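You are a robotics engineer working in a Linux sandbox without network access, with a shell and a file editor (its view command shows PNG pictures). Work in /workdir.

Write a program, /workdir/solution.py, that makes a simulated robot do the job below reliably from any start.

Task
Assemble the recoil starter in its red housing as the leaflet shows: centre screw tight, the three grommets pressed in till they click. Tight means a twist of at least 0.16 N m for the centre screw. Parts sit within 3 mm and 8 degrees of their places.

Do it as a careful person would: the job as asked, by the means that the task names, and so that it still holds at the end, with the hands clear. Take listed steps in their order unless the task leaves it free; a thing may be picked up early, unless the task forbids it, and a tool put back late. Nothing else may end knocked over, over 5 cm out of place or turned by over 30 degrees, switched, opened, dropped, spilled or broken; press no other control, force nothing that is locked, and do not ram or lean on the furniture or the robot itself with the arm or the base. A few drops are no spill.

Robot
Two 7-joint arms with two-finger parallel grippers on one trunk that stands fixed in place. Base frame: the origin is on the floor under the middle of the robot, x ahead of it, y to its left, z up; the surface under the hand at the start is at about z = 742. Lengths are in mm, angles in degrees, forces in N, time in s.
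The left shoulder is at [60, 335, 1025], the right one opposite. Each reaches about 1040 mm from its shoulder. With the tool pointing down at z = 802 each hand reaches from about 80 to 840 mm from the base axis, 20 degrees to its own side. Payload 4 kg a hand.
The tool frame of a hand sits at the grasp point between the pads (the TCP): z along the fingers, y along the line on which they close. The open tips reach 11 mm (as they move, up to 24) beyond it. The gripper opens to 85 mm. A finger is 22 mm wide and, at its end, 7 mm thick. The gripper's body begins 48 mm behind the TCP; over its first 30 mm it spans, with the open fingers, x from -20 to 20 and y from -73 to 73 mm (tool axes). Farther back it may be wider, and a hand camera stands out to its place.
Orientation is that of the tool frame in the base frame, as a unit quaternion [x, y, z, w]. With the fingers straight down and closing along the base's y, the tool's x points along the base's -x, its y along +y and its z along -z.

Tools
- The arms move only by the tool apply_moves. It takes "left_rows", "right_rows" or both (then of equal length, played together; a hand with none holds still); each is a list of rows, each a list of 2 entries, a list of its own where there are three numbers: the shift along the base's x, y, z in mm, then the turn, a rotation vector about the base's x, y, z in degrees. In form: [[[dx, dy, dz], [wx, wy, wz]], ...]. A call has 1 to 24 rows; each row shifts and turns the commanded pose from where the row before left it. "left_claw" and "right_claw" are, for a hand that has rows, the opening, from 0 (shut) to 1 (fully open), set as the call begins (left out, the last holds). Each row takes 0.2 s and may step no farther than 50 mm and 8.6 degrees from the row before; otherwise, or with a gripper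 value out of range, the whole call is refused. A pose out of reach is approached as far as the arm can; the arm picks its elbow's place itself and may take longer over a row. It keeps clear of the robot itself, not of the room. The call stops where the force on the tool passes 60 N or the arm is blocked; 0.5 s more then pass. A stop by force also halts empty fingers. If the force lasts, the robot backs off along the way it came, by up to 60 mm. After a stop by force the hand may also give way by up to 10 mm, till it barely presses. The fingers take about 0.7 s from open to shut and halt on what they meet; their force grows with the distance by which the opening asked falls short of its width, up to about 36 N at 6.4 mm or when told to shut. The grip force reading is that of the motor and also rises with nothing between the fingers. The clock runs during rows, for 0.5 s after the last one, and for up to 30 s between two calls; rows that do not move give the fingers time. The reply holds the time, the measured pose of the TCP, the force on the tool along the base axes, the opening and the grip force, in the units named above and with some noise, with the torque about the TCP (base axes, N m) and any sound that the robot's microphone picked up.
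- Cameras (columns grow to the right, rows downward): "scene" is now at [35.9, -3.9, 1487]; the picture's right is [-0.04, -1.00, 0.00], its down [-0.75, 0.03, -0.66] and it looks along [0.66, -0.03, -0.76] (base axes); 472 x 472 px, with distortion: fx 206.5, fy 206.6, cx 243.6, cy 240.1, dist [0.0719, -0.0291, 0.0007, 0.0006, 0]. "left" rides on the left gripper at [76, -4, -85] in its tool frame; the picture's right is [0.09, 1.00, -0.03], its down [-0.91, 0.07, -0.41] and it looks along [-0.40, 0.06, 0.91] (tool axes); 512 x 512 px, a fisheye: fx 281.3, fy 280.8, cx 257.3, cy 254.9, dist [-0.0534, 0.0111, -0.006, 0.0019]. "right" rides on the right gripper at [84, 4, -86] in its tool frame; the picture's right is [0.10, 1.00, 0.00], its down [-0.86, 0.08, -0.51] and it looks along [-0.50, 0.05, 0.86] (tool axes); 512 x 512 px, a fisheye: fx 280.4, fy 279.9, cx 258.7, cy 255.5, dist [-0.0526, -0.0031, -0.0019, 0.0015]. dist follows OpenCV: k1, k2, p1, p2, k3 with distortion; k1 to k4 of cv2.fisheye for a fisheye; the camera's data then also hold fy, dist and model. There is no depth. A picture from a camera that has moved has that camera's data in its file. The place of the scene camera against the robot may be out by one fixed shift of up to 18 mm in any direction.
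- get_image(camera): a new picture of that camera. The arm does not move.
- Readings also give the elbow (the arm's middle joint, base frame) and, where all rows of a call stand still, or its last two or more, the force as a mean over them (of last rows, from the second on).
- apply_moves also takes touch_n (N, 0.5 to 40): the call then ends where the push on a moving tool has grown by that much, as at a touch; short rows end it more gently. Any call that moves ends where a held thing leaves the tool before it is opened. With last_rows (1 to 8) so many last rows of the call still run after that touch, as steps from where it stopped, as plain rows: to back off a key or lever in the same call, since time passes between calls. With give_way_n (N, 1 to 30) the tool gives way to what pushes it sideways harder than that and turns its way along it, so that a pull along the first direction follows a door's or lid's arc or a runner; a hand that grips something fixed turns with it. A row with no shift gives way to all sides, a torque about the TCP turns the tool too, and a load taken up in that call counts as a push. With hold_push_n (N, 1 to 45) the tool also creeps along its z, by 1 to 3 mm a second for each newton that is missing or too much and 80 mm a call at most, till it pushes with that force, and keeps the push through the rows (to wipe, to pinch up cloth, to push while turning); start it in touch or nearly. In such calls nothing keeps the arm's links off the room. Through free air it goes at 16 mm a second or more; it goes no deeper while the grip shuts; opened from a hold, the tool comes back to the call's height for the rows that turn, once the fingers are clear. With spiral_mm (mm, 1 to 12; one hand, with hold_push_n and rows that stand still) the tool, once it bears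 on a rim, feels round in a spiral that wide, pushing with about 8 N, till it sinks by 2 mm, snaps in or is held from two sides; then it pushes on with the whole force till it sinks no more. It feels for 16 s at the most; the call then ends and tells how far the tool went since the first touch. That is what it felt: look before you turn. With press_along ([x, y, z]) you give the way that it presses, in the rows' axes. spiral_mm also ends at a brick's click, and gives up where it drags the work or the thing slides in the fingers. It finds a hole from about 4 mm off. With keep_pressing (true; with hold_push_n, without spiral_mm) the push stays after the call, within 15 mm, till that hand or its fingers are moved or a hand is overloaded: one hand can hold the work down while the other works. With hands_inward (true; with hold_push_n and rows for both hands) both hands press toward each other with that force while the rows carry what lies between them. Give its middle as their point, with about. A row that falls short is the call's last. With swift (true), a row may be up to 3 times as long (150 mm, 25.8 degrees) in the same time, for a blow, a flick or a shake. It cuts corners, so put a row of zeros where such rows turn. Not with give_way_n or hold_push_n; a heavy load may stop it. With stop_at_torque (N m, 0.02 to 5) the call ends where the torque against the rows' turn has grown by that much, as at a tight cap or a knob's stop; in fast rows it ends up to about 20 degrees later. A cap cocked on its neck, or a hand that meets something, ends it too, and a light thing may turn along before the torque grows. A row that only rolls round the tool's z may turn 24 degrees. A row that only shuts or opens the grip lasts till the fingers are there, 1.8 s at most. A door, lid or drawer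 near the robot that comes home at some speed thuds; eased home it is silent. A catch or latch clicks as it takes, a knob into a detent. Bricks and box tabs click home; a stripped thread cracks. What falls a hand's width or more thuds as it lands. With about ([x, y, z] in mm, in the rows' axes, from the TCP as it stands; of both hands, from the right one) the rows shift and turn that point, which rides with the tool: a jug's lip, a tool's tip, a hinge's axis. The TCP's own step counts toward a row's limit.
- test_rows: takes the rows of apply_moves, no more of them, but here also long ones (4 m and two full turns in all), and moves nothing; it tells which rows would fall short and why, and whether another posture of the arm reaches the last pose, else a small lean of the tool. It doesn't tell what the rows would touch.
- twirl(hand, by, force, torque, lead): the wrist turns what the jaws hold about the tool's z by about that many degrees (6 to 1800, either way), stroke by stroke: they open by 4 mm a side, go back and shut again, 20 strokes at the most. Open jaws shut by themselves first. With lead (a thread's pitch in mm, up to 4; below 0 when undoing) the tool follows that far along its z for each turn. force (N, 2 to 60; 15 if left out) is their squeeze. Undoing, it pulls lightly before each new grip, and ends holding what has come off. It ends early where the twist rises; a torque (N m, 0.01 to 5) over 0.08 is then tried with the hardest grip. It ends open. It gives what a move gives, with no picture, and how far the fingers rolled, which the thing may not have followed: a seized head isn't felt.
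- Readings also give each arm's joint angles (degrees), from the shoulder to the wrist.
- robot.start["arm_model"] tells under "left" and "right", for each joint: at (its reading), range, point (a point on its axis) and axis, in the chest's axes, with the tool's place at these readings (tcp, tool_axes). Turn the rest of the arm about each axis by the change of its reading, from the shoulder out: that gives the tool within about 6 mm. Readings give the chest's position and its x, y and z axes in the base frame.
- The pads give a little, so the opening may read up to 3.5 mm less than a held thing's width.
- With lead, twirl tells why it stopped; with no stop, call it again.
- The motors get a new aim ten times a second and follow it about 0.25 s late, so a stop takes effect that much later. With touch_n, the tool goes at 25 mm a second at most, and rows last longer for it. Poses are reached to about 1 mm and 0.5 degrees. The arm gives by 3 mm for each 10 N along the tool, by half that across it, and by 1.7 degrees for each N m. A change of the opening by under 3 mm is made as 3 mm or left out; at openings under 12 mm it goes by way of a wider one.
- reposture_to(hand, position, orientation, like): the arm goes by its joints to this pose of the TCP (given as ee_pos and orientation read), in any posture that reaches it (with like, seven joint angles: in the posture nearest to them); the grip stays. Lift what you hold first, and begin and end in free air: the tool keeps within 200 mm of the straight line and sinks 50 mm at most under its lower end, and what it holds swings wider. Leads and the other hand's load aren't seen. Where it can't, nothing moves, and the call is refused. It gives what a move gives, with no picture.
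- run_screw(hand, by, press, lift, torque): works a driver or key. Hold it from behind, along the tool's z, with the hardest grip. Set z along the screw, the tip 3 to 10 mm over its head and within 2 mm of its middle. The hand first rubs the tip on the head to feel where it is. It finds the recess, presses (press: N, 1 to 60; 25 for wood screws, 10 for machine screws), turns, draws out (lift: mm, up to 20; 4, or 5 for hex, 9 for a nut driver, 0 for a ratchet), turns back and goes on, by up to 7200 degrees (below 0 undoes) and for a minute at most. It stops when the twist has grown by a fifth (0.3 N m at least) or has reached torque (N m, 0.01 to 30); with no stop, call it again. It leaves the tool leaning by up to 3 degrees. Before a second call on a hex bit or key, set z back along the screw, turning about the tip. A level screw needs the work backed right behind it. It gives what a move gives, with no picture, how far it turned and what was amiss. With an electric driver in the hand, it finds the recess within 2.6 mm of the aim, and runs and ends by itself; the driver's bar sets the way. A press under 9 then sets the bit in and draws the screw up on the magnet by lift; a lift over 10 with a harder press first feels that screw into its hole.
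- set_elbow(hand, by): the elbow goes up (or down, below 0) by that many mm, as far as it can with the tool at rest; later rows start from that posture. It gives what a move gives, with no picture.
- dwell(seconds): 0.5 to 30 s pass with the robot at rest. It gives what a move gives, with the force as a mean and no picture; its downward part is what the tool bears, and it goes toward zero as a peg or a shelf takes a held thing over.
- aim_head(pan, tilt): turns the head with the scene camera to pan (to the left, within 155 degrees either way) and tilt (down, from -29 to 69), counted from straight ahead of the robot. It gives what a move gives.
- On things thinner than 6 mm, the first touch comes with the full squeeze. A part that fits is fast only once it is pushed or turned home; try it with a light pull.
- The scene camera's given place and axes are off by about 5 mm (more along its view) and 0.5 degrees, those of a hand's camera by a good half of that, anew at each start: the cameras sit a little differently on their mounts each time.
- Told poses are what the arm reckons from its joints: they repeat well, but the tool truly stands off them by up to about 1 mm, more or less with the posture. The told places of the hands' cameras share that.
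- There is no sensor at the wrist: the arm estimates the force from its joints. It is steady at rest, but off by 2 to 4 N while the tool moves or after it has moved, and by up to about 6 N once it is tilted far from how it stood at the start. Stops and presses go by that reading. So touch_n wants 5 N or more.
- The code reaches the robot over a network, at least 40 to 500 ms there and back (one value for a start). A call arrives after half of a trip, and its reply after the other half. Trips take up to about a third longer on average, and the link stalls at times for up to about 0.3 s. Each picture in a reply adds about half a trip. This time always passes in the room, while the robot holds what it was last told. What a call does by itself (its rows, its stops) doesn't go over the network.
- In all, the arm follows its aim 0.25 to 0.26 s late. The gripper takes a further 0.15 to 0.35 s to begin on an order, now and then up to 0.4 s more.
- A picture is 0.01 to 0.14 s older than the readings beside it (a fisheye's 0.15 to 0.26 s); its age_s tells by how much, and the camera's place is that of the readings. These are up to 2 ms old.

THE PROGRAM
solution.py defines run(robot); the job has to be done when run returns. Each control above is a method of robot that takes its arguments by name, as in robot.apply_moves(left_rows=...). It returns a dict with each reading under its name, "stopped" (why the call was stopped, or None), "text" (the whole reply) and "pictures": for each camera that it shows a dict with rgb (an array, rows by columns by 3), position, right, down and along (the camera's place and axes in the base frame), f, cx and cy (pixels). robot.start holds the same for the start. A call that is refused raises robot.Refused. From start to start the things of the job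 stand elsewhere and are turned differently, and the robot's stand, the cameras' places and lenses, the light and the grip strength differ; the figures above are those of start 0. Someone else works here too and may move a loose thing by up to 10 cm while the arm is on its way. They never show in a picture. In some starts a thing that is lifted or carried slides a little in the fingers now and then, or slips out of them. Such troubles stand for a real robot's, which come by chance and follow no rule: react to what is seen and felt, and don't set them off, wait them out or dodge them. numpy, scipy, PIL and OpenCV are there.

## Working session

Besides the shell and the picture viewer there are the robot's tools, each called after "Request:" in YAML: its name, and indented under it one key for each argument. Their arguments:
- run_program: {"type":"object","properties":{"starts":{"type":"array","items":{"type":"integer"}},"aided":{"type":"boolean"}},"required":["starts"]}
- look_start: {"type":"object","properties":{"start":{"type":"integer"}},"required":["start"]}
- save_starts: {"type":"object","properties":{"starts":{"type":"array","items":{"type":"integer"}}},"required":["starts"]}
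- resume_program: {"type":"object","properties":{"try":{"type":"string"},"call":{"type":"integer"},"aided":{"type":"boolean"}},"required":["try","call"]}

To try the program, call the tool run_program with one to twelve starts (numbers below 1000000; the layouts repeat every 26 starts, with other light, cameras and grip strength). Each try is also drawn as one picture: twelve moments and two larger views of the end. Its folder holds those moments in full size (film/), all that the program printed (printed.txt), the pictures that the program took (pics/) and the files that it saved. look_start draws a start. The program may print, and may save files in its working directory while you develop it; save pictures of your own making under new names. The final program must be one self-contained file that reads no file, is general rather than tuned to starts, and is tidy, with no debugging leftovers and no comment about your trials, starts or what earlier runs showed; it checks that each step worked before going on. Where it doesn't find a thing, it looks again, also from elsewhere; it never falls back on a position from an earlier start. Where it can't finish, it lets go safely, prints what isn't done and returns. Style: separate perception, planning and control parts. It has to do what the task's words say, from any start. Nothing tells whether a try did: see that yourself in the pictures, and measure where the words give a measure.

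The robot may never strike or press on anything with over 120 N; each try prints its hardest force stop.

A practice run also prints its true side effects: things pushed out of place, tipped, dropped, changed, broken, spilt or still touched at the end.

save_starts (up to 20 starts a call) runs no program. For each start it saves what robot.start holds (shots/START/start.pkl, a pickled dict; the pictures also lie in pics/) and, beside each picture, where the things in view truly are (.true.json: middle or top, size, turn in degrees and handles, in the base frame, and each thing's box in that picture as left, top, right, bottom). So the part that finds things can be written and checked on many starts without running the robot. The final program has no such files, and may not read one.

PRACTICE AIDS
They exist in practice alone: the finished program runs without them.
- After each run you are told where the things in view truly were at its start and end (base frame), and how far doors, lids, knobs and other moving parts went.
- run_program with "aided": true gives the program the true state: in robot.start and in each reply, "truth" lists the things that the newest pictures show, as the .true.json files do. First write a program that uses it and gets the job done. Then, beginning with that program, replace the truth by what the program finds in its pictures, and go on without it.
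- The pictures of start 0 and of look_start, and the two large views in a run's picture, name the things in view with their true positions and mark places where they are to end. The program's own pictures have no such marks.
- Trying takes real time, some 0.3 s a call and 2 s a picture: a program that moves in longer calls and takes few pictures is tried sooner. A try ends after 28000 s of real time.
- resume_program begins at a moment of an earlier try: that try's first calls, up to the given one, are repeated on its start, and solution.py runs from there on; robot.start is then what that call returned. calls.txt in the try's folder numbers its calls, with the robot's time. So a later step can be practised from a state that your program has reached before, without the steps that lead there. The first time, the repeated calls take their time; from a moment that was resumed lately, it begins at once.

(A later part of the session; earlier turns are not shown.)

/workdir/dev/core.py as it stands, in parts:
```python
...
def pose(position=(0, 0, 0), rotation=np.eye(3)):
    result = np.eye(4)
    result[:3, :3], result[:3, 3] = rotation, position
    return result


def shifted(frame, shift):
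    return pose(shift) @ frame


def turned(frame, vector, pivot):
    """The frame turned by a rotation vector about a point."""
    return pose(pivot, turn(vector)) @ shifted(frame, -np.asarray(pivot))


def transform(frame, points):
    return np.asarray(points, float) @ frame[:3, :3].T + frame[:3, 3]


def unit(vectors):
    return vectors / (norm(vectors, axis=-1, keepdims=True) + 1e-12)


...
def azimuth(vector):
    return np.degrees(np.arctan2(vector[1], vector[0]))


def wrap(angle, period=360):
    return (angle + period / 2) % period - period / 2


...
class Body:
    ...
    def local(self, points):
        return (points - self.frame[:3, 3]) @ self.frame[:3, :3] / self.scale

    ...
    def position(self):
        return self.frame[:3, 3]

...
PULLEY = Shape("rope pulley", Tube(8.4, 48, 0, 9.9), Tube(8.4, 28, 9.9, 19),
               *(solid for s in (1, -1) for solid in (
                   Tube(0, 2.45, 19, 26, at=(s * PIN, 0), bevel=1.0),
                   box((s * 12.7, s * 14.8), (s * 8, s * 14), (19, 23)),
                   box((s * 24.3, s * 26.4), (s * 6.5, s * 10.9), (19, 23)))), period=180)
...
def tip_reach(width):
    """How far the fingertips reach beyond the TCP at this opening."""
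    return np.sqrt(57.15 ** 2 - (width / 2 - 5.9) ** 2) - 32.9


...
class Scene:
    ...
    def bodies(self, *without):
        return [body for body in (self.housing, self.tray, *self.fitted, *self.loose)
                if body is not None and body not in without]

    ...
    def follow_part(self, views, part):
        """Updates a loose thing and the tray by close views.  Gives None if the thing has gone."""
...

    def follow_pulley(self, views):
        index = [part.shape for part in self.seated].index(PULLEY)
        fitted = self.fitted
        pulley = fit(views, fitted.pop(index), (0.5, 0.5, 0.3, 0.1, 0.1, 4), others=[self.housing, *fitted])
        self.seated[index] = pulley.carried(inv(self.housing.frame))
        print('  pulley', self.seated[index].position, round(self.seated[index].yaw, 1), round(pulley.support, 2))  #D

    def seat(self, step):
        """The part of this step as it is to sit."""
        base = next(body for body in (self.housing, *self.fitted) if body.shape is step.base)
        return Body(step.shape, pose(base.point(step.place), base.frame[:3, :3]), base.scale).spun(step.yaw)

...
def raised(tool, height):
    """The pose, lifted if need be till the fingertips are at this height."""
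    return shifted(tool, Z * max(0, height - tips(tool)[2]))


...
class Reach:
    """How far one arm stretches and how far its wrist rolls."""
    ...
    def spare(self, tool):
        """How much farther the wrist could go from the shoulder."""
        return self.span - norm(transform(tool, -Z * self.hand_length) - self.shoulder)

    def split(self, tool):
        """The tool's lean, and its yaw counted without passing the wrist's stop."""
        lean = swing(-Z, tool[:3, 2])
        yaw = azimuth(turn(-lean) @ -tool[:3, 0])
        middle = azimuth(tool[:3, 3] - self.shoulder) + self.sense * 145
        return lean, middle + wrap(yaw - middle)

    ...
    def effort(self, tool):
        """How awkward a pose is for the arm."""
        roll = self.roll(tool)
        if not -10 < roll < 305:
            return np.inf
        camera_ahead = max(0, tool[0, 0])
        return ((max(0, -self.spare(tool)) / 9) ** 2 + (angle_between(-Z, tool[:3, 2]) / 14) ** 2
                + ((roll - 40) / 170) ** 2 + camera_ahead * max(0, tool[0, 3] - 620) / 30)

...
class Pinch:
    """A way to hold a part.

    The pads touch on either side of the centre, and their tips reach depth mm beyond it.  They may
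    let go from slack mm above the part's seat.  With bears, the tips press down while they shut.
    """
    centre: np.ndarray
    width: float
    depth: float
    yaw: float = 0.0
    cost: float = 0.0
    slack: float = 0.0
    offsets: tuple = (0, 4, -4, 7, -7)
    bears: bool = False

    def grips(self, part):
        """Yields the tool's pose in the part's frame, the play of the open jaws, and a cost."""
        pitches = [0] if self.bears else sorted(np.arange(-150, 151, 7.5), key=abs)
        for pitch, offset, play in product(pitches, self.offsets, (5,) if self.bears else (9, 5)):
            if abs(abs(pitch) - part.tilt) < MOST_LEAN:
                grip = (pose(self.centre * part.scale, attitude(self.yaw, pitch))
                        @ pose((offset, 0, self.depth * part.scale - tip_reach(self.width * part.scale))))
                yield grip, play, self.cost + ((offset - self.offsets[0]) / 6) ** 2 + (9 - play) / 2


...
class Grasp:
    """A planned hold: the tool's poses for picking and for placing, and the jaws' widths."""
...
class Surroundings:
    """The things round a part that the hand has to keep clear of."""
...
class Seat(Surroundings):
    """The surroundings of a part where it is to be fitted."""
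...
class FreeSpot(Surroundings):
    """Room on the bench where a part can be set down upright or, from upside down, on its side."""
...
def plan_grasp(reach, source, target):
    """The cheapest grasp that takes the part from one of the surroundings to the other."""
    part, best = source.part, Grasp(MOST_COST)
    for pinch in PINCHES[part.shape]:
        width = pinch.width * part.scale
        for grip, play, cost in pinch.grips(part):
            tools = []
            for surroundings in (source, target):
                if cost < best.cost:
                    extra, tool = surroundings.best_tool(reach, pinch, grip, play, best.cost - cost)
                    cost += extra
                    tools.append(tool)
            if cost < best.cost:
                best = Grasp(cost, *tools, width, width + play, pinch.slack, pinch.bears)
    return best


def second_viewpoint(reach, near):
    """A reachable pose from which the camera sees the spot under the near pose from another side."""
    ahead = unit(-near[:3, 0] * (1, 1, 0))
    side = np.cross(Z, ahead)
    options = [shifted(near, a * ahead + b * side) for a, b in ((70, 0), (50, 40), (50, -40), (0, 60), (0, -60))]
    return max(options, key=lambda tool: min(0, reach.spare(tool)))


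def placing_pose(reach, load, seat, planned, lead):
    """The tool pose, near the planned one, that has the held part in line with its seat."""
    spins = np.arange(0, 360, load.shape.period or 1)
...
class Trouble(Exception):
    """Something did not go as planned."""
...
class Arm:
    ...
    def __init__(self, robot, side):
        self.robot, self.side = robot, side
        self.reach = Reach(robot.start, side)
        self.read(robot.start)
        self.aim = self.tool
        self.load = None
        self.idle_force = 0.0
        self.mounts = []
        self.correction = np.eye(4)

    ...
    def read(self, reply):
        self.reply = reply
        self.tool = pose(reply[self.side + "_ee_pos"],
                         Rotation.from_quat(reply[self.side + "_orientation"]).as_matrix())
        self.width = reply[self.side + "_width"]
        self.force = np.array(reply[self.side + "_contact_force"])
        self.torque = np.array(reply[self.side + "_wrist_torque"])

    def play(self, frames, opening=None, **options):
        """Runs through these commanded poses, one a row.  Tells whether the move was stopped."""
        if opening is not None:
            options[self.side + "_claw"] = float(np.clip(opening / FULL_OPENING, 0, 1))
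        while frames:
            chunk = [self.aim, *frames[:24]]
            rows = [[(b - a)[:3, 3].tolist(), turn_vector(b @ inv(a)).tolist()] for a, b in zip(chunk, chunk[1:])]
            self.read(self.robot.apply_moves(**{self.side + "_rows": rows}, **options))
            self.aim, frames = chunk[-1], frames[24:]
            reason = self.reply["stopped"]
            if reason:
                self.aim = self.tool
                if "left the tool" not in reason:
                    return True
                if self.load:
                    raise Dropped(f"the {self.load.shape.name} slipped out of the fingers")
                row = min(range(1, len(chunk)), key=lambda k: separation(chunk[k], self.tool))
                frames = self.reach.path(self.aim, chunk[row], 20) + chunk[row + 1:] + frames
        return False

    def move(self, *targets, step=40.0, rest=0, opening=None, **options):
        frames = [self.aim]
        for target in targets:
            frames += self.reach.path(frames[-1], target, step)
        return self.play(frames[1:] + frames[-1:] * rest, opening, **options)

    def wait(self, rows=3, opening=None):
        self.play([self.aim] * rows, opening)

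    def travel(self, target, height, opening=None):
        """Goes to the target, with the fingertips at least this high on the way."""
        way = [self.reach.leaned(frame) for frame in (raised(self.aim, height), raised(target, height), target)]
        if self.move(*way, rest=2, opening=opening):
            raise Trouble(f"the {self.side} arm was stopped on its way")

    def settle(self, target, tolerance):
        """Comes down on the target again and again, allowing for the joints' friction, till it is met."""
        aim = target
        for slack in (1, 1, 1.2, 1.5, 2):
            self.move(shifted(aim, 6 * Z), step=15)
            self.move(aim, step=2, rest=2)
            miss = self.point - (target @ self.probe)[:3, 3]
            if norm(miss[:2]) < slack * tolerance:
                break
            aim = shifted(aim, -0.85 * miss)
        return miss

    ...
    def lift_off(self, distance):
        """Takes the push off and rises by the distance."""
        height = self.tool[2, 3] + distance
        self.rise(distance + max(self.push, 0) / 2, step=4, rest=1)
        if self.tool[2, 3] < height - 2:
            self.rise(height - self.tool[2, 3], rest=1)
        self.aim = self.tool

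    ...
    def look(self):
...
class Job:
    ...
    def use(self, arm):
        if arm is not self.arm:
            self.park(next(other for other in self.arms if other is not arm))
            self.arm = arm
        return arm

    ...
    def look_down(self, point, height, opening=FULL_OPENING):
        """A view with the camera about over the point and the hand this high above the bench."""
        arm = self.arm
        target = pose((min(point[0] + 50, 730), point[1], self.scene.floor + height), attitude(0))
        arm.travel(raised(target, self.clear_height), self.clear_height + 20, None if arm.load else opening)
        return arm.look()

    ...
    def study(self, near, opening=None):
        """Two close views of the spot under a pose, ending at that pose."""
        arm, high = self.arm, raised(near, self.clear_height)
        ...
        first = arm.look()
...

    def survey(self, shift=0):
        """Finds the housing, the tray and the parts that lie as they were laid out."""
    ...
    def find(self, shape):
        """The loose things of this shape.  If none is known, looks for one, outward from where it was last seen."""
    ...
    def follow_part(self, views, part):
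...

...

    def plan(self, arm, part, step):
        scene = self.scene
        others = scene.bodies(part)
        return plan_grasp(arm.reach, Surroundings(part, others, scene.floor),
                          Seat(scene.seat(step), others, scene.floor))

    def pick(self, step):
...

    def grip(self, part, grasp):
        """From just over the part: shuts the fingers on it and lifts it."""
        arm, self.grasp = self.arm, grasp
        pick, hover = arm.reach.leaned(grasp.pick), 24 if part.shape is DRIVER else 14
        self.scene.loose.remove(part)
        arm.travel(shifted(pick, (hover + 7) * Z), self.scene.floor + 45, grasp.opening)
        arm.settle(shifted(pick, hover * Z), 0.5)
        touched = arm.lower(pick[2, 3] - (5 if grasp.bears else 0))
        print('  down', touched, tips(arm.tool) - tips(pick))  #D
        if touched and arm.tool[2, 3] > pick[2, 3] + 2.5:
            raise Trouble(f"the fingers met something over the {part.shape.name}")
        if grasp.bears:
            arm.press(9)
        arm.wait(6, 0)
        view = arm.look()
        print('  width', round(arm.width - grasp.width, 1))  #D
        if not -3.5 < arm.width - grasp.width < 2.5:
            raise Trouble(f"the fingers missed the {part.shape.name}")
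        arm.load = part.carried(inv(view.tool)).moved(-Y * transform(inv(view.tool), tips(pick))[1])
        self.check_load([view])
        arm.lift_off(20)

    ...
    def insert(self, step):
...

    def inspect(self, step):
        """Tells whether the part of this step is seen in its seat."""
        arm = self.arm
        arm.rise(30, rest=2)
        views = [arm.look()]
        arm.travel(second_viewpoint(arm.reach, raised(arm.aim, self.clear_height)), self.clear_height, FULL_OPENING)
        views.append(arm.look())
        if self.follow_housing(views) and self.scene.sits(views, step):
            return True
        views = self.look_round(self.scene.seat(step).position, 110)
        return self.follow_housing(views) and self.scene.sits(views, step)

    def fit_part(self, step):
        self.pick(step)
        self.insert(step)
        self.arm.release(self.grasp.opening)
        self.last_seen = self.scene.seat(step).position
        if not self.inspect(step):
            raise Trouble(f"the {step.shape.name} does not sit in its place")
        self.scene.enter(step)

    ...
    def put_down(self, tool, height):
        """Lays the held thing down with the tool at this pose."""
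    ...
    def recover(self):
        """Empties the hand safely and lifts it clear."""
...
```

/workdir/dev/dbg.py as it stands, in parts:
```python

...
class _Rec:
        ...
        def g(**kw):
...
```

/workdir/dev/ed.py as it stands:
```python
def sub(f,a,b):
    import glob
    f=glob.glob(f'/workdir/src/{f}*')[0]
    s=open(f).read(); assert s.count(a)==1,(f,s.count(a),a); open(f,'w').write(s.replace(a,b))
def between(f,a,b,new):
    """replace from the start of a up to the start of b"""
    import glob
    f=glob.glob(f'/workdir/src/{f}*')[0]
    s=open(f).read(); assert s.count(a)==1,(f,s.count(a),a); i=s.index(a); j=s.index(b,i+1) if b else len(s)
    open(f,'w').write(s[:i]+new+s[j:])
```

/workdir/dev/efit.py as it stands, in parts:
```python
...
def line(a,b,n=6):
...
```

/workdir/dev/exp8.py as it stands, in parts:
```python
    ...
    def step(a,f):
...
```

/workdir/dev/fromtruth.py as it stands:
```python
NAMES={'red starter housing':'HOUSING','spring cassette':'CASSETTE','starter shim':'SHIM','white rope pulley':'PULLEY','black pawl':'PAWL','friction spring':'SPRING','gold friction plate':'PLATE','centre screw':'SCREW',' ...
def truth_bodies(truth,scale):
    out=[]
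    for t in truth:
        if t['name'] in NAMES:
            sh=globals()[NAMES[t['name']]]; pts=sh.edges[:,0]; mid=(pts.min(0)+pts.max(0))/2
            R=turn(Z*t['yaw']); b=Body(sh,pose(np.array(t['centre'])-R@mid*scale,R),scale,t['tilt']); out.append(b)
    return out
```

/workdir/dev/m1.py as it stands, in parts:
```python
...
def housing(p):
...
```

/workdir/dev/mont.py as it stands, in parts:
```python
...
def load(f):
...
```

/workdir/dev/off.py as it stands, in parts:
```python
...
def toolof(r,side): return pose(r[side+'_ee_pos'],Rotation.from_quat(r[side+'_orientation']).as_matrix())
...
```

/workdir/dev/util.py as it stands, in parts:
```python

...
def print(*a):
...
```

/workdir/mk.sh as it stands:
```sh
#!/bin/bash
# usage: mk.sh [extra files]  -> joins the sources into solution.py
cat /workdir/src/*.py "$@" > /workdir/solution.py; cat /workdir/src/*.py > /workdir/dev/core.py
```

View /workdir/runs/024_start5/film.png

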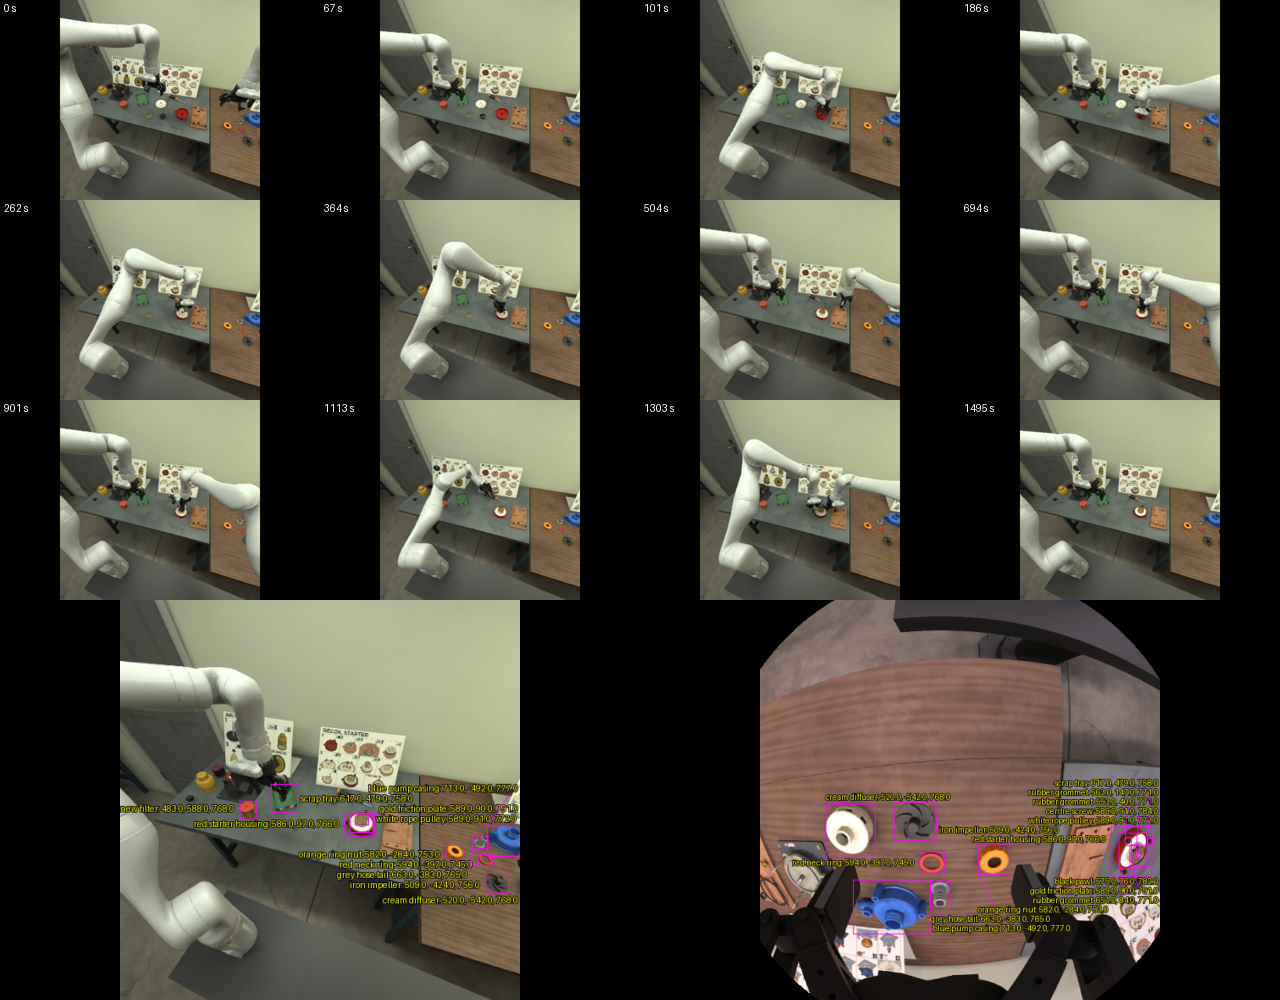

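```bash
cd /workdir/dev; cat > scr.py <<'E'
# usage: scr.py RUN from to : screw, housing, pulley, pawls by truth, where they change
import sys
from off import *
log=pickle.load(open(f'/workdir/runs/{sys.argv[1]}/log.pkl','rb')); last=None
np.set_printoptions(precision=0)
for i in range(int(sys.argv[2]),min(len(log),int(sys.argv[3]))):
    n,kw,r=log[i]
    s=kw.get('camera') or kw.get('hand') or ('left' if 'left_rows' in kw else 'right')
    if s+'_ee_pos' not in r: continue
    T=toolof(r,s); g=lambda nm:[t for t in r.get('truth',[]) if nm in t['name']]
    if not g('red starter') : continue
    h=g('red starter')[0]
    st=(h['yaw'],[(t['centre'][2],round(wrap(t['yaw']-h['yaw'])),t['tilt']) for t in g('centre screw')],[round(wrap(t['yaw']-h['yaw'],180)) for t in g('rope pul')+g('pawl')])
    if st!=last: print(i,s[0],round(azimuth(-T[:3,0])),round(T[2,3],1),r[s+'_width'],np.array(r[s+'_contact_force']),*st,[l for l in r['text'].split('\n') if 'heard' in l] or '')
    last=st
E
python scr.py 024_start5 294 345; echo ...; python scr.py 024_start5 500 630;  grep -A8 -m1 'run the screw' ../runs/024_start6/dbg.txt
```

```text
295 r 44 833.1 15.2 [-0. -2. -0.] -119.0 [(791.0, 143, 0)] [5] 
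297 r 44 833.2 15.2 [-0. -2. -0.] -119.0 [(791.0, 143, 0)] [5, 4] 
305 r -56 820.0 10.5 [-2. -4.  9.] -119.0 [(791.0, 42, 0)] [5, 4] 
306 r -156 819.6 10.5 [-2. -1.  9.] -119.0 [(791.0, -58, 0)] [5, 4] 
319 r 43 812.9 16.4 [-2. -1.  6.] -119.0 [(791.0, -59, 0)] [5, 4] 
321 r -56 812.8 16.4 [ 0. -2.  9.] -120.0 [(790.0, -158, 0)] [5, 4] 
322 r -156 812.8 16.4 [-1. -2.  8.] -121.0 [(790.0, 102, 0)] [6, 4] 
324 r -156 816.3 16.4 [-0. -0. -3.] -121.0 [(793.0, 102, 0)] [6, 4] 
325 r -156 824.2 16.4 [-1. -0. -3.] -121.0 [(801.0, 102, 0)] [6, 4] 
326 r 35 831.5 16.4 [ 0. -1. -3.] 70.0 [(808.0, 103, 0)] [6, 4] 
327 r 43 831.2 16.4 [ 1. -0. -3.] 78.0 [(808.0, 103, 0)] [6, 4] 
329 r 0 932.4 85.0 [ 0. -3. -0.] 75.0 [(790.0, 102, 0)] [5, 2] 
331 r 0 932.9 85.0 [-1. -1.  0.] 75.0 [(790.0, 102, 0)] [5] 
337 r 43 832.7 15.2 [-0. -0.  2.] 75.0 [(790.0, 102, 0)] [5, 2] 
343 r 43 819.1 10.9 [-3. -2. 10.] 75.0 [(790.0, 103, 0)] [5, 1] 
344 r -56 818.9 10.9 [-0. -2. 11.] 75.0 [(790.0, 3, 0)] [5, 1] 
...
500 r 44 819.9 15.2 [ 2. -0.  2.] 70.0 [(785.0, 123, 0)] [6, 4] 
505 r 11 814.0 10.5 [2. 1. 7.] 70.0 [(785.0, 91, 0)] [6, 4] 
507 r -22 814.1 10.5 [-1. -2.  9.] 70.0 [(785.0, 59, 0)] [6, 5] 
509 r -55 814.0 10.5 [ 0. -2.  9.] 70.0 [(785.0, 27, 0)] [6, 5] 
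511 r -88 813.7 10.5 [-1. -3. 11.] 70.0 [(785.0, -6, 0)] [5, 5] 
513 r -121 814.1 10.5 [-2. -5. 11.] 70.0 [(785.0, -39, 0)] [6, 5] 
515 r -154 813.7 10.5 [-1. -3.  8.] 70.0 [(785.0, -69, 0)] [5, 4] 
523 r 43 825.8 15.2 [-0. -1.  0.] 70.0 [(785.0, -69, 0)] [5, 3] 
532 r 43 813.7 10.9 [-2. -2. 11.] 70.0 [(784.0, -70, 0)] [5, 3] 
533 r 11 813.9 10.5 [-1.  2.  9.] 70.0 [(784.0, -82, 0)] [5, 3] 
535 r -22 813.7 10.5 [ 1.  0. 10.] 69.0 [(784.0, -85, 0)] [5, 5] 
537 r -56 813.7 10.5 [ 1. -1.  9.] 65.0 [(784.0, -86, 0)] [5, 5] 
539 r -89 813.7 10.5 [-2. -4. 13.] 65.0 [(784.0, -86, 0)] [5, 4] 
541 r -122 813.7 10.5 [-3. -3. 12.] 63.0 [(784.0, -86, 0)] [5, 5] 
543 r -155 813.7 10.5 [-1. -3. 11.] 56.0 [(784.0, -86, 0)] [6, 5] 
545 r -155 813.7 14.8 [ 0. -2. -0.] 56.0 [(784.0, -87, 0)] [6, 5] 
546 r -155 814.4 14.8 [ 0. -2.  0.] 56.0 [(784.0, -86, 0)] [6, 5] 
551 r 43 823.8 14.8 [ 0. -1.  1.] 56.0 [(784.0, -86, 0)] [6, 4] 
557 r 44 814.0 10.5 [-2. -2. 10.] 56.0 [(784.0, -86, 0)] [5, 4] 
558 r 11 813.9 10.5 [ 0. -2.  9.] 38.0 [(784.0, -87, 0)] [5, 4] 
565 r 0 910.5 85.0 [-1. -2.  1.] 38.0 [(784.0, -87, 0)] [5] 
570 l 70 814.6 44.5 [ 0. -1.  2.] 38.0 [(784.0, -87, 0)] [5, 4] 
616 l 13 967.5 34.3 [ 4. -0. 19.] 38.0 [(784.0, -93, 0)] [5, 4] 
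618 l 5 967.3 34.3 [ 2. -2. 18.] 32.0 [(784.0, -95, 0)] [5, 4] 
620 l -3 967.3 34.3 [ 2. -0. 18.] 25.0 [(784.0, -96, 0)] [5, 4] 
622 l -4 986.8 33.9 [ 2. -1. -2.] 24.0 [(784.0, -96, 0)] [5, 4] 
== run the screw down 283
  housing [-0.4  0.2  0. ] 0.1 0.86
  stroke 6.3 9.9 9
  housing [1.2 1.9 0. ] -0.4 0.86
  stroke 5.6 9.9 7
  housing [ 0.2  0.8 -0. ] -0.4 0.86
  stroke 5.1 9.9 8
  housing [ 0.3  0.7 -0. ] -0.1 0.86
  stroke 4.3 9.9 8
```

```bash
cd /workdir/dev; python scr.py 024_start5 125 294 | cut -c1-100; echo; python scr.py 024_start6 125 283; echo; python scr.py 024_start6 283 620 | awk '{k=$0; sub(/.*\] -?[0-9.]+ \[\(/,"",k)} /16\.|15\.[5-9]/ || NR>38' | cut -c1-100; grep 'stroke\|drive\|tip\|snap\|moved\|CLICK' ../runs/024_start6/dbg.txt | cut -c1-110; grep -B3 -A4 'no longer' ../runs/024_start6/dbg.txt
```

```text
126 l 21 847.8 84.6 [ 0. -1.  1.] -119.0 [(761.0, 43, 0)] [0, -61, -53] 
143 l 97 778.1 6.6 [-0. -1.  0.] -119.0 [(761.0, 43, 0)] [0, -61, -54] 
146 l -30 848.1 6.6 [ 0. -1.  0.] -119.0 [(761.0, 43, 0)] [0, -61, -1] 
150 l -29 819.1 6.6 [ 1. -0.  0.] -119.0 [(761.0, 43, 0)] [0, -61, 0] 
156 l -29 805.8 6.6 [2. 0. 2.] -119.0 [(761.0, 43, 0)] [1, -61, 0] 
175 l 153 847.7 6.6 [ 1. -0.  1.] -119.0 [(761.0, 43, 0)] [1, 2, 0] 
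179 l 154 819.2 6.6 [ 2. -1.  0.] -119.0 [(761.0, 43, 0)] [1, 4, 0] 
187 l 154 806.2 6.6 [-1. -0.  1.] -119.0 [(761.0, 43, 0)] [5, 4, 3] 
188 l 154 806.2 12.1 [-0. -0.  0.] -119.0 [(761.0, 43, 0)] [5, 3, 4] 
208 r 0 798.4 21.1 [1. 0. 0.] -119.0 [] [5, 3, 4] 
211 r -98 821.7 21.1 [ 0. -0.  1.] -119.0 [(761.0, 43, 0)] [5, 3, 4] 
220 r -99 803.8 21.1 [-0. -2.  7.] -119.0 [(761.0, 43, 0)] [6, 3, 4] 
263 r -100 808.2 51.1 [-1. -1.  0.] -119.0 [(761.0, 43, 0)] [6, 4] 
274 r -100 784.7 16.8 [-0. -1.  1.] -119.0 [(761.0, 43, 2)] [6, 4] 
276 r -100 804.9 16.8 [-0.  0. -0.] -119.0 [(781.0, 43, 2)] [6] 
277 r 1 848.4 16.8 [ 1. -1.  1.] -119.0 [(824.0, 144, 1)] [6] 
279 r 1 829.7 16.8 [ 1. -1.  1.] -119.0 [(806.0, 144, 2)] [6] 
281 r 0 828.9 16.8 [ 1. -2.  1.] -119.0 [(805.0, 143, 2)] [6, 3] 
282 r 0 823.4 16.8 [ 1. -2.  2.] -119.0 [(800.0, 143, 2)] [6, 3] 
283 r 0 829.9 16.8 [-1. -2. -1.] -119.0 [(806.0, 143, 2)] [6, 3] 
284 r 0 823.0 16.8 [-2.  1.  2.] -119.0 [(799.0, 143, 2)] [6, 3] 
285 r 0 829.3 16.8 [ 1.  1. -0.] -119.0 [(805.0, 143, 2)] [6, 3] 
286 r 0 822.8 16.8 [-0.  0.  2.] -119.0 [(799.0, 143, 2)] [6, 3] 
287 r 0 815.2 16.8 [ 0. -0.  4.] -119.0 [(791.0, 143, 0)] [5, 3] 
293 r 0 848.0 85.0 [-0. -1.  0.] -119.0 [(791.0, 143, 0)] [5] 

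125 l 14 840.0 6.5 [ 1. -2. -3.] -76.0 [(755.0, -14, 0)] [-1, 75, 1] 
129 l 15 808.0 6.5 [-0. -1. -1.] -76.0 [(755.0, -14, 0)] [-1, 75, 2] 
133 l 15 794.9 6.5 [-2. -1.  4.] -76.0 [(755.0, -14, 0)] [1, 75, 2] 
159 r -166 839.6 6.5 [-2.  2. -2.] -76.0 [(755.0, -14, 0)] [1, 1, 2] 
163 r -163 808.9 6.5 [-2.  1.  1.] -76.0 [(755.0, -14, 0)] [1, 3, 2] 
165 r -163 794.7 6.5 [-2. -0.  2.] -76.0 [(755.0, -14, 0)] [2, 3, 3] 
167 r -163 794.7 11.9 [-1.  1. -1.] -76.0 [(755.0, -14, 0)] [3, 2, 3] 
247 r 0 807.8 39.4 [-2.  0. -0.] -76.0 [(755.0, -14, 0)] [3, 3] 
258 r 20 783.6 9.9 [-3.  0.  7.] -76.0 [(755.0, -13, 0)] [3, 3] 
260 r 20 801.3 9.9 [-2.  1. -1.] -76.0 [(773.0, -14, 0)] [3, 3] 
261 r 20 803.5 9.9 [-2.  0. -2.] -76.0 [(775.0, -14, 0)] [3, 3] 
262 r -6 839.7 9.9 [-2.  1. -0.] -76.0 [(811.0, -40, 0)] [3, 3] 
264 r -6 823.8 9.9 [-1.  0. -2.] -76.0 [(795.0, -40, 0)] [3] 
266 r -6 823.3 9.9 [-1.  1. -1.] -76.0 [(795.0, -40, 0)] [3, 2] 
267 r -6 817.3 9.9 [-1.  0. -1.] -76.0 [(789.0, -40, 0)] [3, 2] 
268 r -6 822.9 9.9 [-2.  1.  0.] -76.0 [(794.0, -40, 0)] [3, 2] 
269 r -6 816.6 9.9 [-2.  1.  1.] -76.0 [(788.0, -40, 0)] [3, 2] 
270 r -6 822.6 9.9 [-2.  0. -1.] -76.0 [(794.0, -40, 0)] [3, 2] 
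271 r -6 816.6 9.9 [-1.  1. -1.] -76.0 [(788.0, -40, 0)] [3, 2] 
272 r -6 808.3 9.9 [-2.  1. -0.] -76.0 [(780.0, -40, 0)] [3, 2] 
275 r -6 807.3 16.0 [-2.  1. -1.] -76.0 [(781.0, -40, 0)] [3, 2] 
276 r -6 837.2 16.0 [-2.  0. -4.] -76.0 [(811.0, -40, 0)] [3, 2] 
278 r -6 840.1 85.3 [-2.  1. -0.] -74.0 [(780.0, -39, 0)] [-1, -6] 
280 r 0 843.5 85.3 [-2.  2. -0.] -74.0 [(780.0, -39, 0)] [-1] 
282 r 0 844.2 85.3 [-2.  2.  1.] -74.0 [(780.0, -39, 0)] [-1, -6] 

352 r 41 801.6 15.6 [-2.  1.  6.] -75.0 [(778.0, -112, 0)] [0] 
355 r -58 801.5 15.6 [-2.  1.  8.] -75.0 [(777.0, 149, 0)] [0] 
356 r -158 801.4 15.6 [-2.  0. 10.] -82.0 [(777.0, 56, 0)] [-1] 
357 r -158 801.6 15.6 [-3.  2. -0.] -82.0 [(777.0, 57, 0)] [0] 
358 r -158 805.1 15.6 [-2.  0. -4.] -80.0 [(780.0, 56, 0)] [-1] 
359 r -158 812.3 15.6 [-1.  1. -3.] -80.0 [(788.0, 56, 0)] [-1] 
360 r 33 816.4 15.6 [-0.  0. -4.] 111.0 [(792.0, 57, 0)] [0] 
361 r 41 816.9 15.6 [-2. -0. -4.] 119.0 [(792.0, 57, 0)] [0] 
422 r 42 802.0 15.6 [-1.  0.  8.] 118.0 [(776.0, -180, 0)] [-1] 
423 r 9 801.9 15.6 [-2.  2.  6.] 118.0 [(776.0, 147, 0)] [-1] 
425 r -24 801.8 15.6 [-2.  2.  7.] 118.0 [(775.0, 113, 0)] [-1, 0] 
427 r -57 802.0 15.6 [-2.  2.  8.] 118.0 [(775.0, 81, 0)] [-1, 0] 
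429 r -90 801.9 15.6 [-3.  2.  8.] 118.0 [(775.0, 47, 0)] [-1, 0] 
431 r -123 801.9 15.6 [-1.  4.  4.] 118.0 [(775.0, 14, 0)] [-1, 0] 
433 r -156 801.8 15.6 [-1.  3.  7.] 118.0 [(775.0, -18, 0)] [-1] 
435 r -156 802.0 15.6 [-1.  0. -1.] 118.0 [(775.0, -18, 0)] [-1, -6] 
451 r -57 803.3 9.9 [-2.  0.  7.] 118.0 [(775.0, -116, 0)] [-1, 0] 
453 r -90 803.0 9.9 [-2. -0.  7.] 118.0 [(775.0, -149, 0)] [-1, 0] 
455 r -123 802.9 9.9 [-5. -1. 11.] 118.0 [(775.0, 179, 0)] [-1, -1] 
457 r -156 803.0 9.9 [-4. -1.  8.] 117.0 [(775.0, 147, 0)] [0] 
459 r -156 803.0 15.0 [-2.  1. -0.] 118.0 [(775.0, 146, 0)] [-1, -6] 
465 r 42 815.5 15.0 [-2.  0. -1.] 118.0 [(775.0, 146, 0)] [-1] 
475 r 9 802.9 10.5 [-1.  1.  8.] 118.0 [(774.0, 114, 0)] [-1] 
477 r -24 802.9 10.5 [ 2. -0.  8.] 118.0 [(774.0, 80, 0)] [-1, -1] 
479 r -57 802.8 10.5 [-1. -2.  7.] 118.0 [(774.0, 48, 0)] [-1, 0] 
481 r -90 802.6 10.5 [ 0. -3.  8.] 118.0 [(774.0, 15, 0)] [-1, -1] 
483 r -123 802.5 10.5 [-1. -2.  8.] 118.0 [(774.0, -18, 0)] [-1, 0] 
485 r -156 802.4 10.5 [-1. -1.  8.] 118.0 [(774.0, -52, 0)] [-1] 
487 r -156 802.4 15.0 [-1.  1. -0.] 118.0 [(774.0, -52, 0)] [-1, -6] 
493 r 42 815.2 15.0 [-1.  1. -1.] 118.0 [(774.0, -52, 0)] [-1] 
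499 r 42 802.7 9.9 [-3. -0. 10.] 118.0 [(774.0, -51, 0)] [-1] 
500 r 9 802.6 9.9 [-3. -0.  8.] 118.0 [(774.0, -84, 0)] [-1] 
502 r -24 802.4 9.9 [-4.  1.  9.] 118.0 [(774.0, -117, 0)] [-1, -1] 
504 r -57 802.3 9.9 [-2.  0.  8.] 117.0 [(774.0, -140, 0)] [0, 0] 
506 r -90 802.1 9.9 [-2. -2.  9.] 117.0 [(774.0, -141, 0)] [0, 0] 
508 r -123 802.3 9.9 [-2.  1.  9.] 88.0 [(774.0, -141, 0)] [0, 0] 
515 r 0 901.8 85.3 [-2.  2. -1.] 88.0 [(774.0, -141, 0)] [0] 
520 l 109 805.7 44.9 [-0. -0.  0.] 88.0 [(774.0, -141, 0)] [0, 0] 
539 l 82 975.7 32.3 [ 1. -2. -3.] 88.0 [(774.0, -141, 0)] [0] 
541 l 82 958.8 32.3 [ 1. -2. -2.] 88.0 [(774.0, -141, 0)] [0, -5] 
564 l 19 948.0 32.3 [ 3. -2. 15.] 88.0 [(774.0, -140, 0)] [0] 
566 l 11 948.0 32.3 [ 2. -0. 18.] 88.0 [(774.0, -145, 0)] [0] 
568 l 4 947.8 32.3 [ 3.  0. 14.] 87.0 [(774.0, -151, 0)] [-1] 
570 l -4 947.9 32.3 [ 0. -1. 18.] 80.0 [(774.0, -152, 0)] [0] 
572 l -13 947.8 32.3 [ 0. -2. 17.] 73.0 [(774.0, -154, 0)] [0] 
574 l -14 967.8 32.3 [-0. -1. -3.] 72.0 [(774.0, -153, 0)] [0] 
586 r 0 802.5 46.2 [-1.  1. -0.] 72.0 [(774.0, -153, 0)] [0, -5] 
601 r 3 802.7 11.6 [-1.  2. -1.] 72.0 [(774.0, -153, 0)] [0] 
613 r 3 785.3 12.2 [-0.  1. -2.] 73.0 [(774.0, -154, 0)] [-1] 
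619 r 3 840.0 85.3 [-3.  2. -1.] 73.0 [(774.0, -154, 0)] [-1, 0] 
  stroke 6.3 9.9 9
  stroke 5.6 9.9 7
  stroke 5.1 9.9 8
  stroke 4.3 9.9 8
  stroke 3.6 15.6 7
Trying to run the screw down: the housing has moved.
  stroke 3.4 10.5 8
  stroke 2.8 9.9 7
  stroke 2.1 9.9 8
  stroke 1.4 15.6 9
  stroke 1.6 9.9 7
  stroke 0.7 10.5 10
  stroke -0.5 9.9 11
  see driver [737.   20.8 733.6] 84 114 0.68
  see driver [737.5  19.7 737.7] 86 107 0.67
  driver grip [-39.8 -27.4   0. ] 113.85010734680864 252 0.972
  tip True [ 0.8  0.5 -0.9] 82 -48 call 545
  drive [ 0.2  0.  -0.1] [-1. -2. 17.] -24
  drive [ 0.9  0.3 -0.3] [-2. -2. 16.] -5
  drive [ 0.8  0.6 -0.3] [-1. -3. 16.] -1
  drive [ 2.2  0.5 -0.4] [-1. -0. 18.] 3
  drive [ 2.1  0.1 -0.1] [ 1. -2. 17.] 7
  drive [ 2.8 -0.5 -0.2] [ 2.  0. 18.] -15
  drive [ 2.4 -0.7 -0.5] [ 2.  0. 18.] -13
  drive [ 1.7 -1.3 -1.2] [ 3. -2. 15.] 4
  drive [ 1.4 -1.6 -1.1] [ 2. -0. 18.] 8
  drive [ 0.7 -1.9 -1.3] [ 3.  0. 14.] 16
  drive [ 0.2 -2.7 -1.3] [ 0. -1. 18.] 19
  drive [-0.3 -2.7 -1.2] [ 0. -2. 17.] 22
== put the screwdriver back 575
  press [ 0.4 -0.5 -2.7] [-5.  5. 29.] [0.7, 0.5, 3.0] ['heard: snap']
  NO CLICK
  press [ 1.3  0.4 -1.5] [-5. -1. 16.] [-0.3, 0.3, 0.4] ['heard: snap']
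  NO CLICK
  press [ 1.6 -0.6 -2.1] [-2.  0. 21.] [-1.2, 1.5, 4.7] ['heard: snap']
  NO CLICK
  sits [ 0.   1.  -1.4] 1.0 -0.4 0.7
== fit the friction spring 171
  see spring [ 587.7 -131.8  743.5] 0 0 0.03
Trying to fit the friction spring: the friction spring is no longer where it was.
== fit the friction spring 177
  see spring [ 558.3 -129.8  744.4] 7 0 0.85
  see spring [ 558.6 -131.9  743.4] 4 0 0.84
  grasp right 4.7 [ -4.  -1. -90.] [ -0.   0. -56.] [ 0. -0.  2.] 9
```

```bash
cd /workdir && PYTHONPATH=dev python - <<'E'
from ed import *
# control
sub('40','''        self.load = None
        self.wait(5, opening)
''','''        """Opens the fingers to this width, and wider if they still squeeze something."""
        self.load = None
        self.wait(5, max(opening, self.width + 3.2))
        if self.reply[self.side + "_grip_force"] > 4:
            self.wait(5, self.width + 5)
''')
sub('40','''        self.reach = Reach(robot.start, side)
''','''        self.reach = Reach(robot.start, side)
        self.sounds = []
''')
sub('40','''        self.torque = np.array(reply[self.side + "_wrist_torque"])
''','''        self.torque = np.array(reply[self.side + "_wrist_torque"])
        self.sounds += [line for line in reply["text"].splitlines() if line.startswith("heard")]
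''')
sub('40','''        if self.move(*way, rest=2, opening=opening):''','''        if self.move(*way, step=20 if self.load else 40, rest=2, opening=opening):''')
sub('40','''            if norm(miss[:2]) < slack * tolerance:
                break
''','''            if norm(miss) > 8:
                raise Trouble(f"the {self.side} arm does not get to its place")
            if norm(miss[:2]) < slack * tolerance:
                break
''')
sub('40','''            self.read(self.robot.apply_moves(**{self.side + "_rows": rows}, **options))
''','''            try:
                self.read(self.robot.apply_moves(**{self.side + "_rows": rows}, **options))
            except self.robot.Refused as refusal:
                raise Trouble(f"a move was refused ({refusal})") from refusal
''')
# planning
sub('30','''    slack: float = 0.0
    bears: bool = False


class Surr''','''    slack: float = 0.0
    bears: bool = False
    detour: bool = False


class Surr''')
sub('30','''pinch.slack, pinch.bears)
    return best
''','''pinch.slack, pinch.bears)
    return Grasp(np.inf) if best.pick is None else best


def plan_fitting(reach, scene, part, step, detour_cost):
    """The grasp that takes the part to its seat or, where that is too awkward, to a free spot first."""
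    others = scene.bodies(part)
    source = Surroundings(part, others, scene.floor)
    direct = plan_grasp(reach, source, Seat(scene.seat(step), others, scene.floor))
    if direct.cost < detour_cost:
        return direct
    aside = plan_grasp(reach, source, FreeSpot(part, others, scene.floor))
    return min(direct, replace(aside, cost=aside.cost + detour_cost, detour=True), key=lambda grasp: grasp.cost)
''')
sub('30','''        camera_ahead = max(0, tool[0, 0])
        return ((max(0, -self.spare(tool)) / 9) ** 2 +''','''        camera_ahead, spare = max(0, tool[0, 0]), self.spare(tool)
        return ((max(0, -spare, spare - 400) / 9) ** 2 +''')
# task
between('50','    def plan(self, arm, part, step):','    def grip(self','''    def pick(self, step, detour_cost):
        def plan(arm, part):
            return plan_fitting(arm.reach, self.scene, part, step, detour_cost)

        options = [(arm, part, plan(arm, part)) for part in self.find(step.shape) for arm in self.arms]
        arm, part, grasp = min(options, key=lambda o: o[2].cost - o[0].reach.sense * o[1].position[1] / 100)
        if grasp.pick is not None:
            self.use(arm)
            part = self.follow_part(self.study(shifted(grasp.pick, 25 * Z), grasp.opening + 25), part)
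            grasp = plan(arm, part)
        if grasp.pick is None:
            self.scene.loose.remove(part)
            raise Trouble(f"the {step.shape.name} cannot be gripped as it lies")
        print('  grasp', arm.side, round(grasp.cost, 1), *[np.round(np.hstack(arm.reach.split(t))[[0, 1, 3]]) for t in (grasp.pick, grasp.place)], part.local(transform(grasp.pick, Z * tip_reach(grasp.width))), round(grasp.opening - grasp.width), grasp.detour)  #D
        self.grip(part, grasp)

''')
sub('50','''        self.pick(step)
        self.insert(step)
''','''        for detour_cost in (35, 70, 105, 140, np.inf):
            self.pick(step, detour_cost)
            if not self.grasp.detour:
                break
            self.put_down(self.grasp.place, self.clear_height)
        self.insert(step)
        if step.base is PULLEY:
            self.straighten_pulley()
''')
sub('50','''    def inspect(self, step):''','''    def straighten_pulley(self):
        """Turns the pulley back by the held pawl, if fitting the pawl has turned it."""
        arm, scene = self.arm, self.scene
        arm.lift_off(0.8)
        for _ in range(2):
            yaw = scene.follow_pulley([arm.look()])
            if abs(yaw) < 2.5:
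                break
            arm.move(turned(arm.aim, -yaw * Z, scene.housing.position), step=1, rest=2)

    def inspect(self, step):''')
sub('25','''    def follow_pulley(self, views):
''','''    def follow_pulley(self, views):
        """Updates the pulley's pose.  Gives its turn in the housing."""
''')
sub('25','''round(pulley.support, 2))  #D
''','''round(pulley.support, 2))  #D
        return self.seated[index].yaw
''')
E
cat > dev/exp9.py <<'E'

def run(robot):
    job=Job(robot); job.survey(); sc=job.scene; rng=np.random.default_rng(int(robot.start['left_ee_pos'][0]))
    import copy; recs=[]
    for part in sorted(sc.loose,key=lambda p:p.shape.radius):
        try:
            others=sc.bodies(part); arm=job.use(job.arms[int(part.position[1]<sc.housing.position[1])])
            plan=lambda p:plan_grasp(arm.reach,Surroundings(p,sc.bodies(p),sc.floor),FreeSpot(p,sc.bodies(p),sc.floor))
            g=plan(part)
            part=job.follow_part(job.study(shifted(g.pick,25*Z),g.opening+25),part)
            job.grip(part,plan(part))
            a=raised(arm.aim,job.clear_height); d=(sc.housing.position-a[:3,3])*(1,1,0); f=rng.uniform(0,.75)
            arm.travel(shifted(a,f*d),job.clear_height); arm.load=None
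            arm.move(shifted(a,f*d+50*unit(d)),step=14,rest=3,opening=arm.width+12)
            spot=a[:3,3]+f*d+30*unit(d)
            k=len(robot.log)
            for o in ((15,42),(15,-42),(-50,0)): job.look_down(spot+(*o,0),115)
            recs.append((part.shape.name,spot,k,[(b.shape.name,b.frame,b.scale) for b in sc.bodies()]))
            t=min([t for t in robot.log[-1][2]['truth'] if part.shape.name in t['name']],key=lambda t:norm((t['centre']-spot)[:2]))
            print('  drop',part.shape.name,np.round(t['centre']-spot)[:2],round(t['centre'][2]-sc.floor),t['tilt'])
        except (Trouble,ValueError,TypeError) as e:
            print('  fail',e); job.recover()
    _pk.dump(recs,open('recs.pkl','wb'))
E
./mk.sh dev/util.py dev/exp9.py dev/dbg.py; python -c "import solution"
```

```text
(no output)
```

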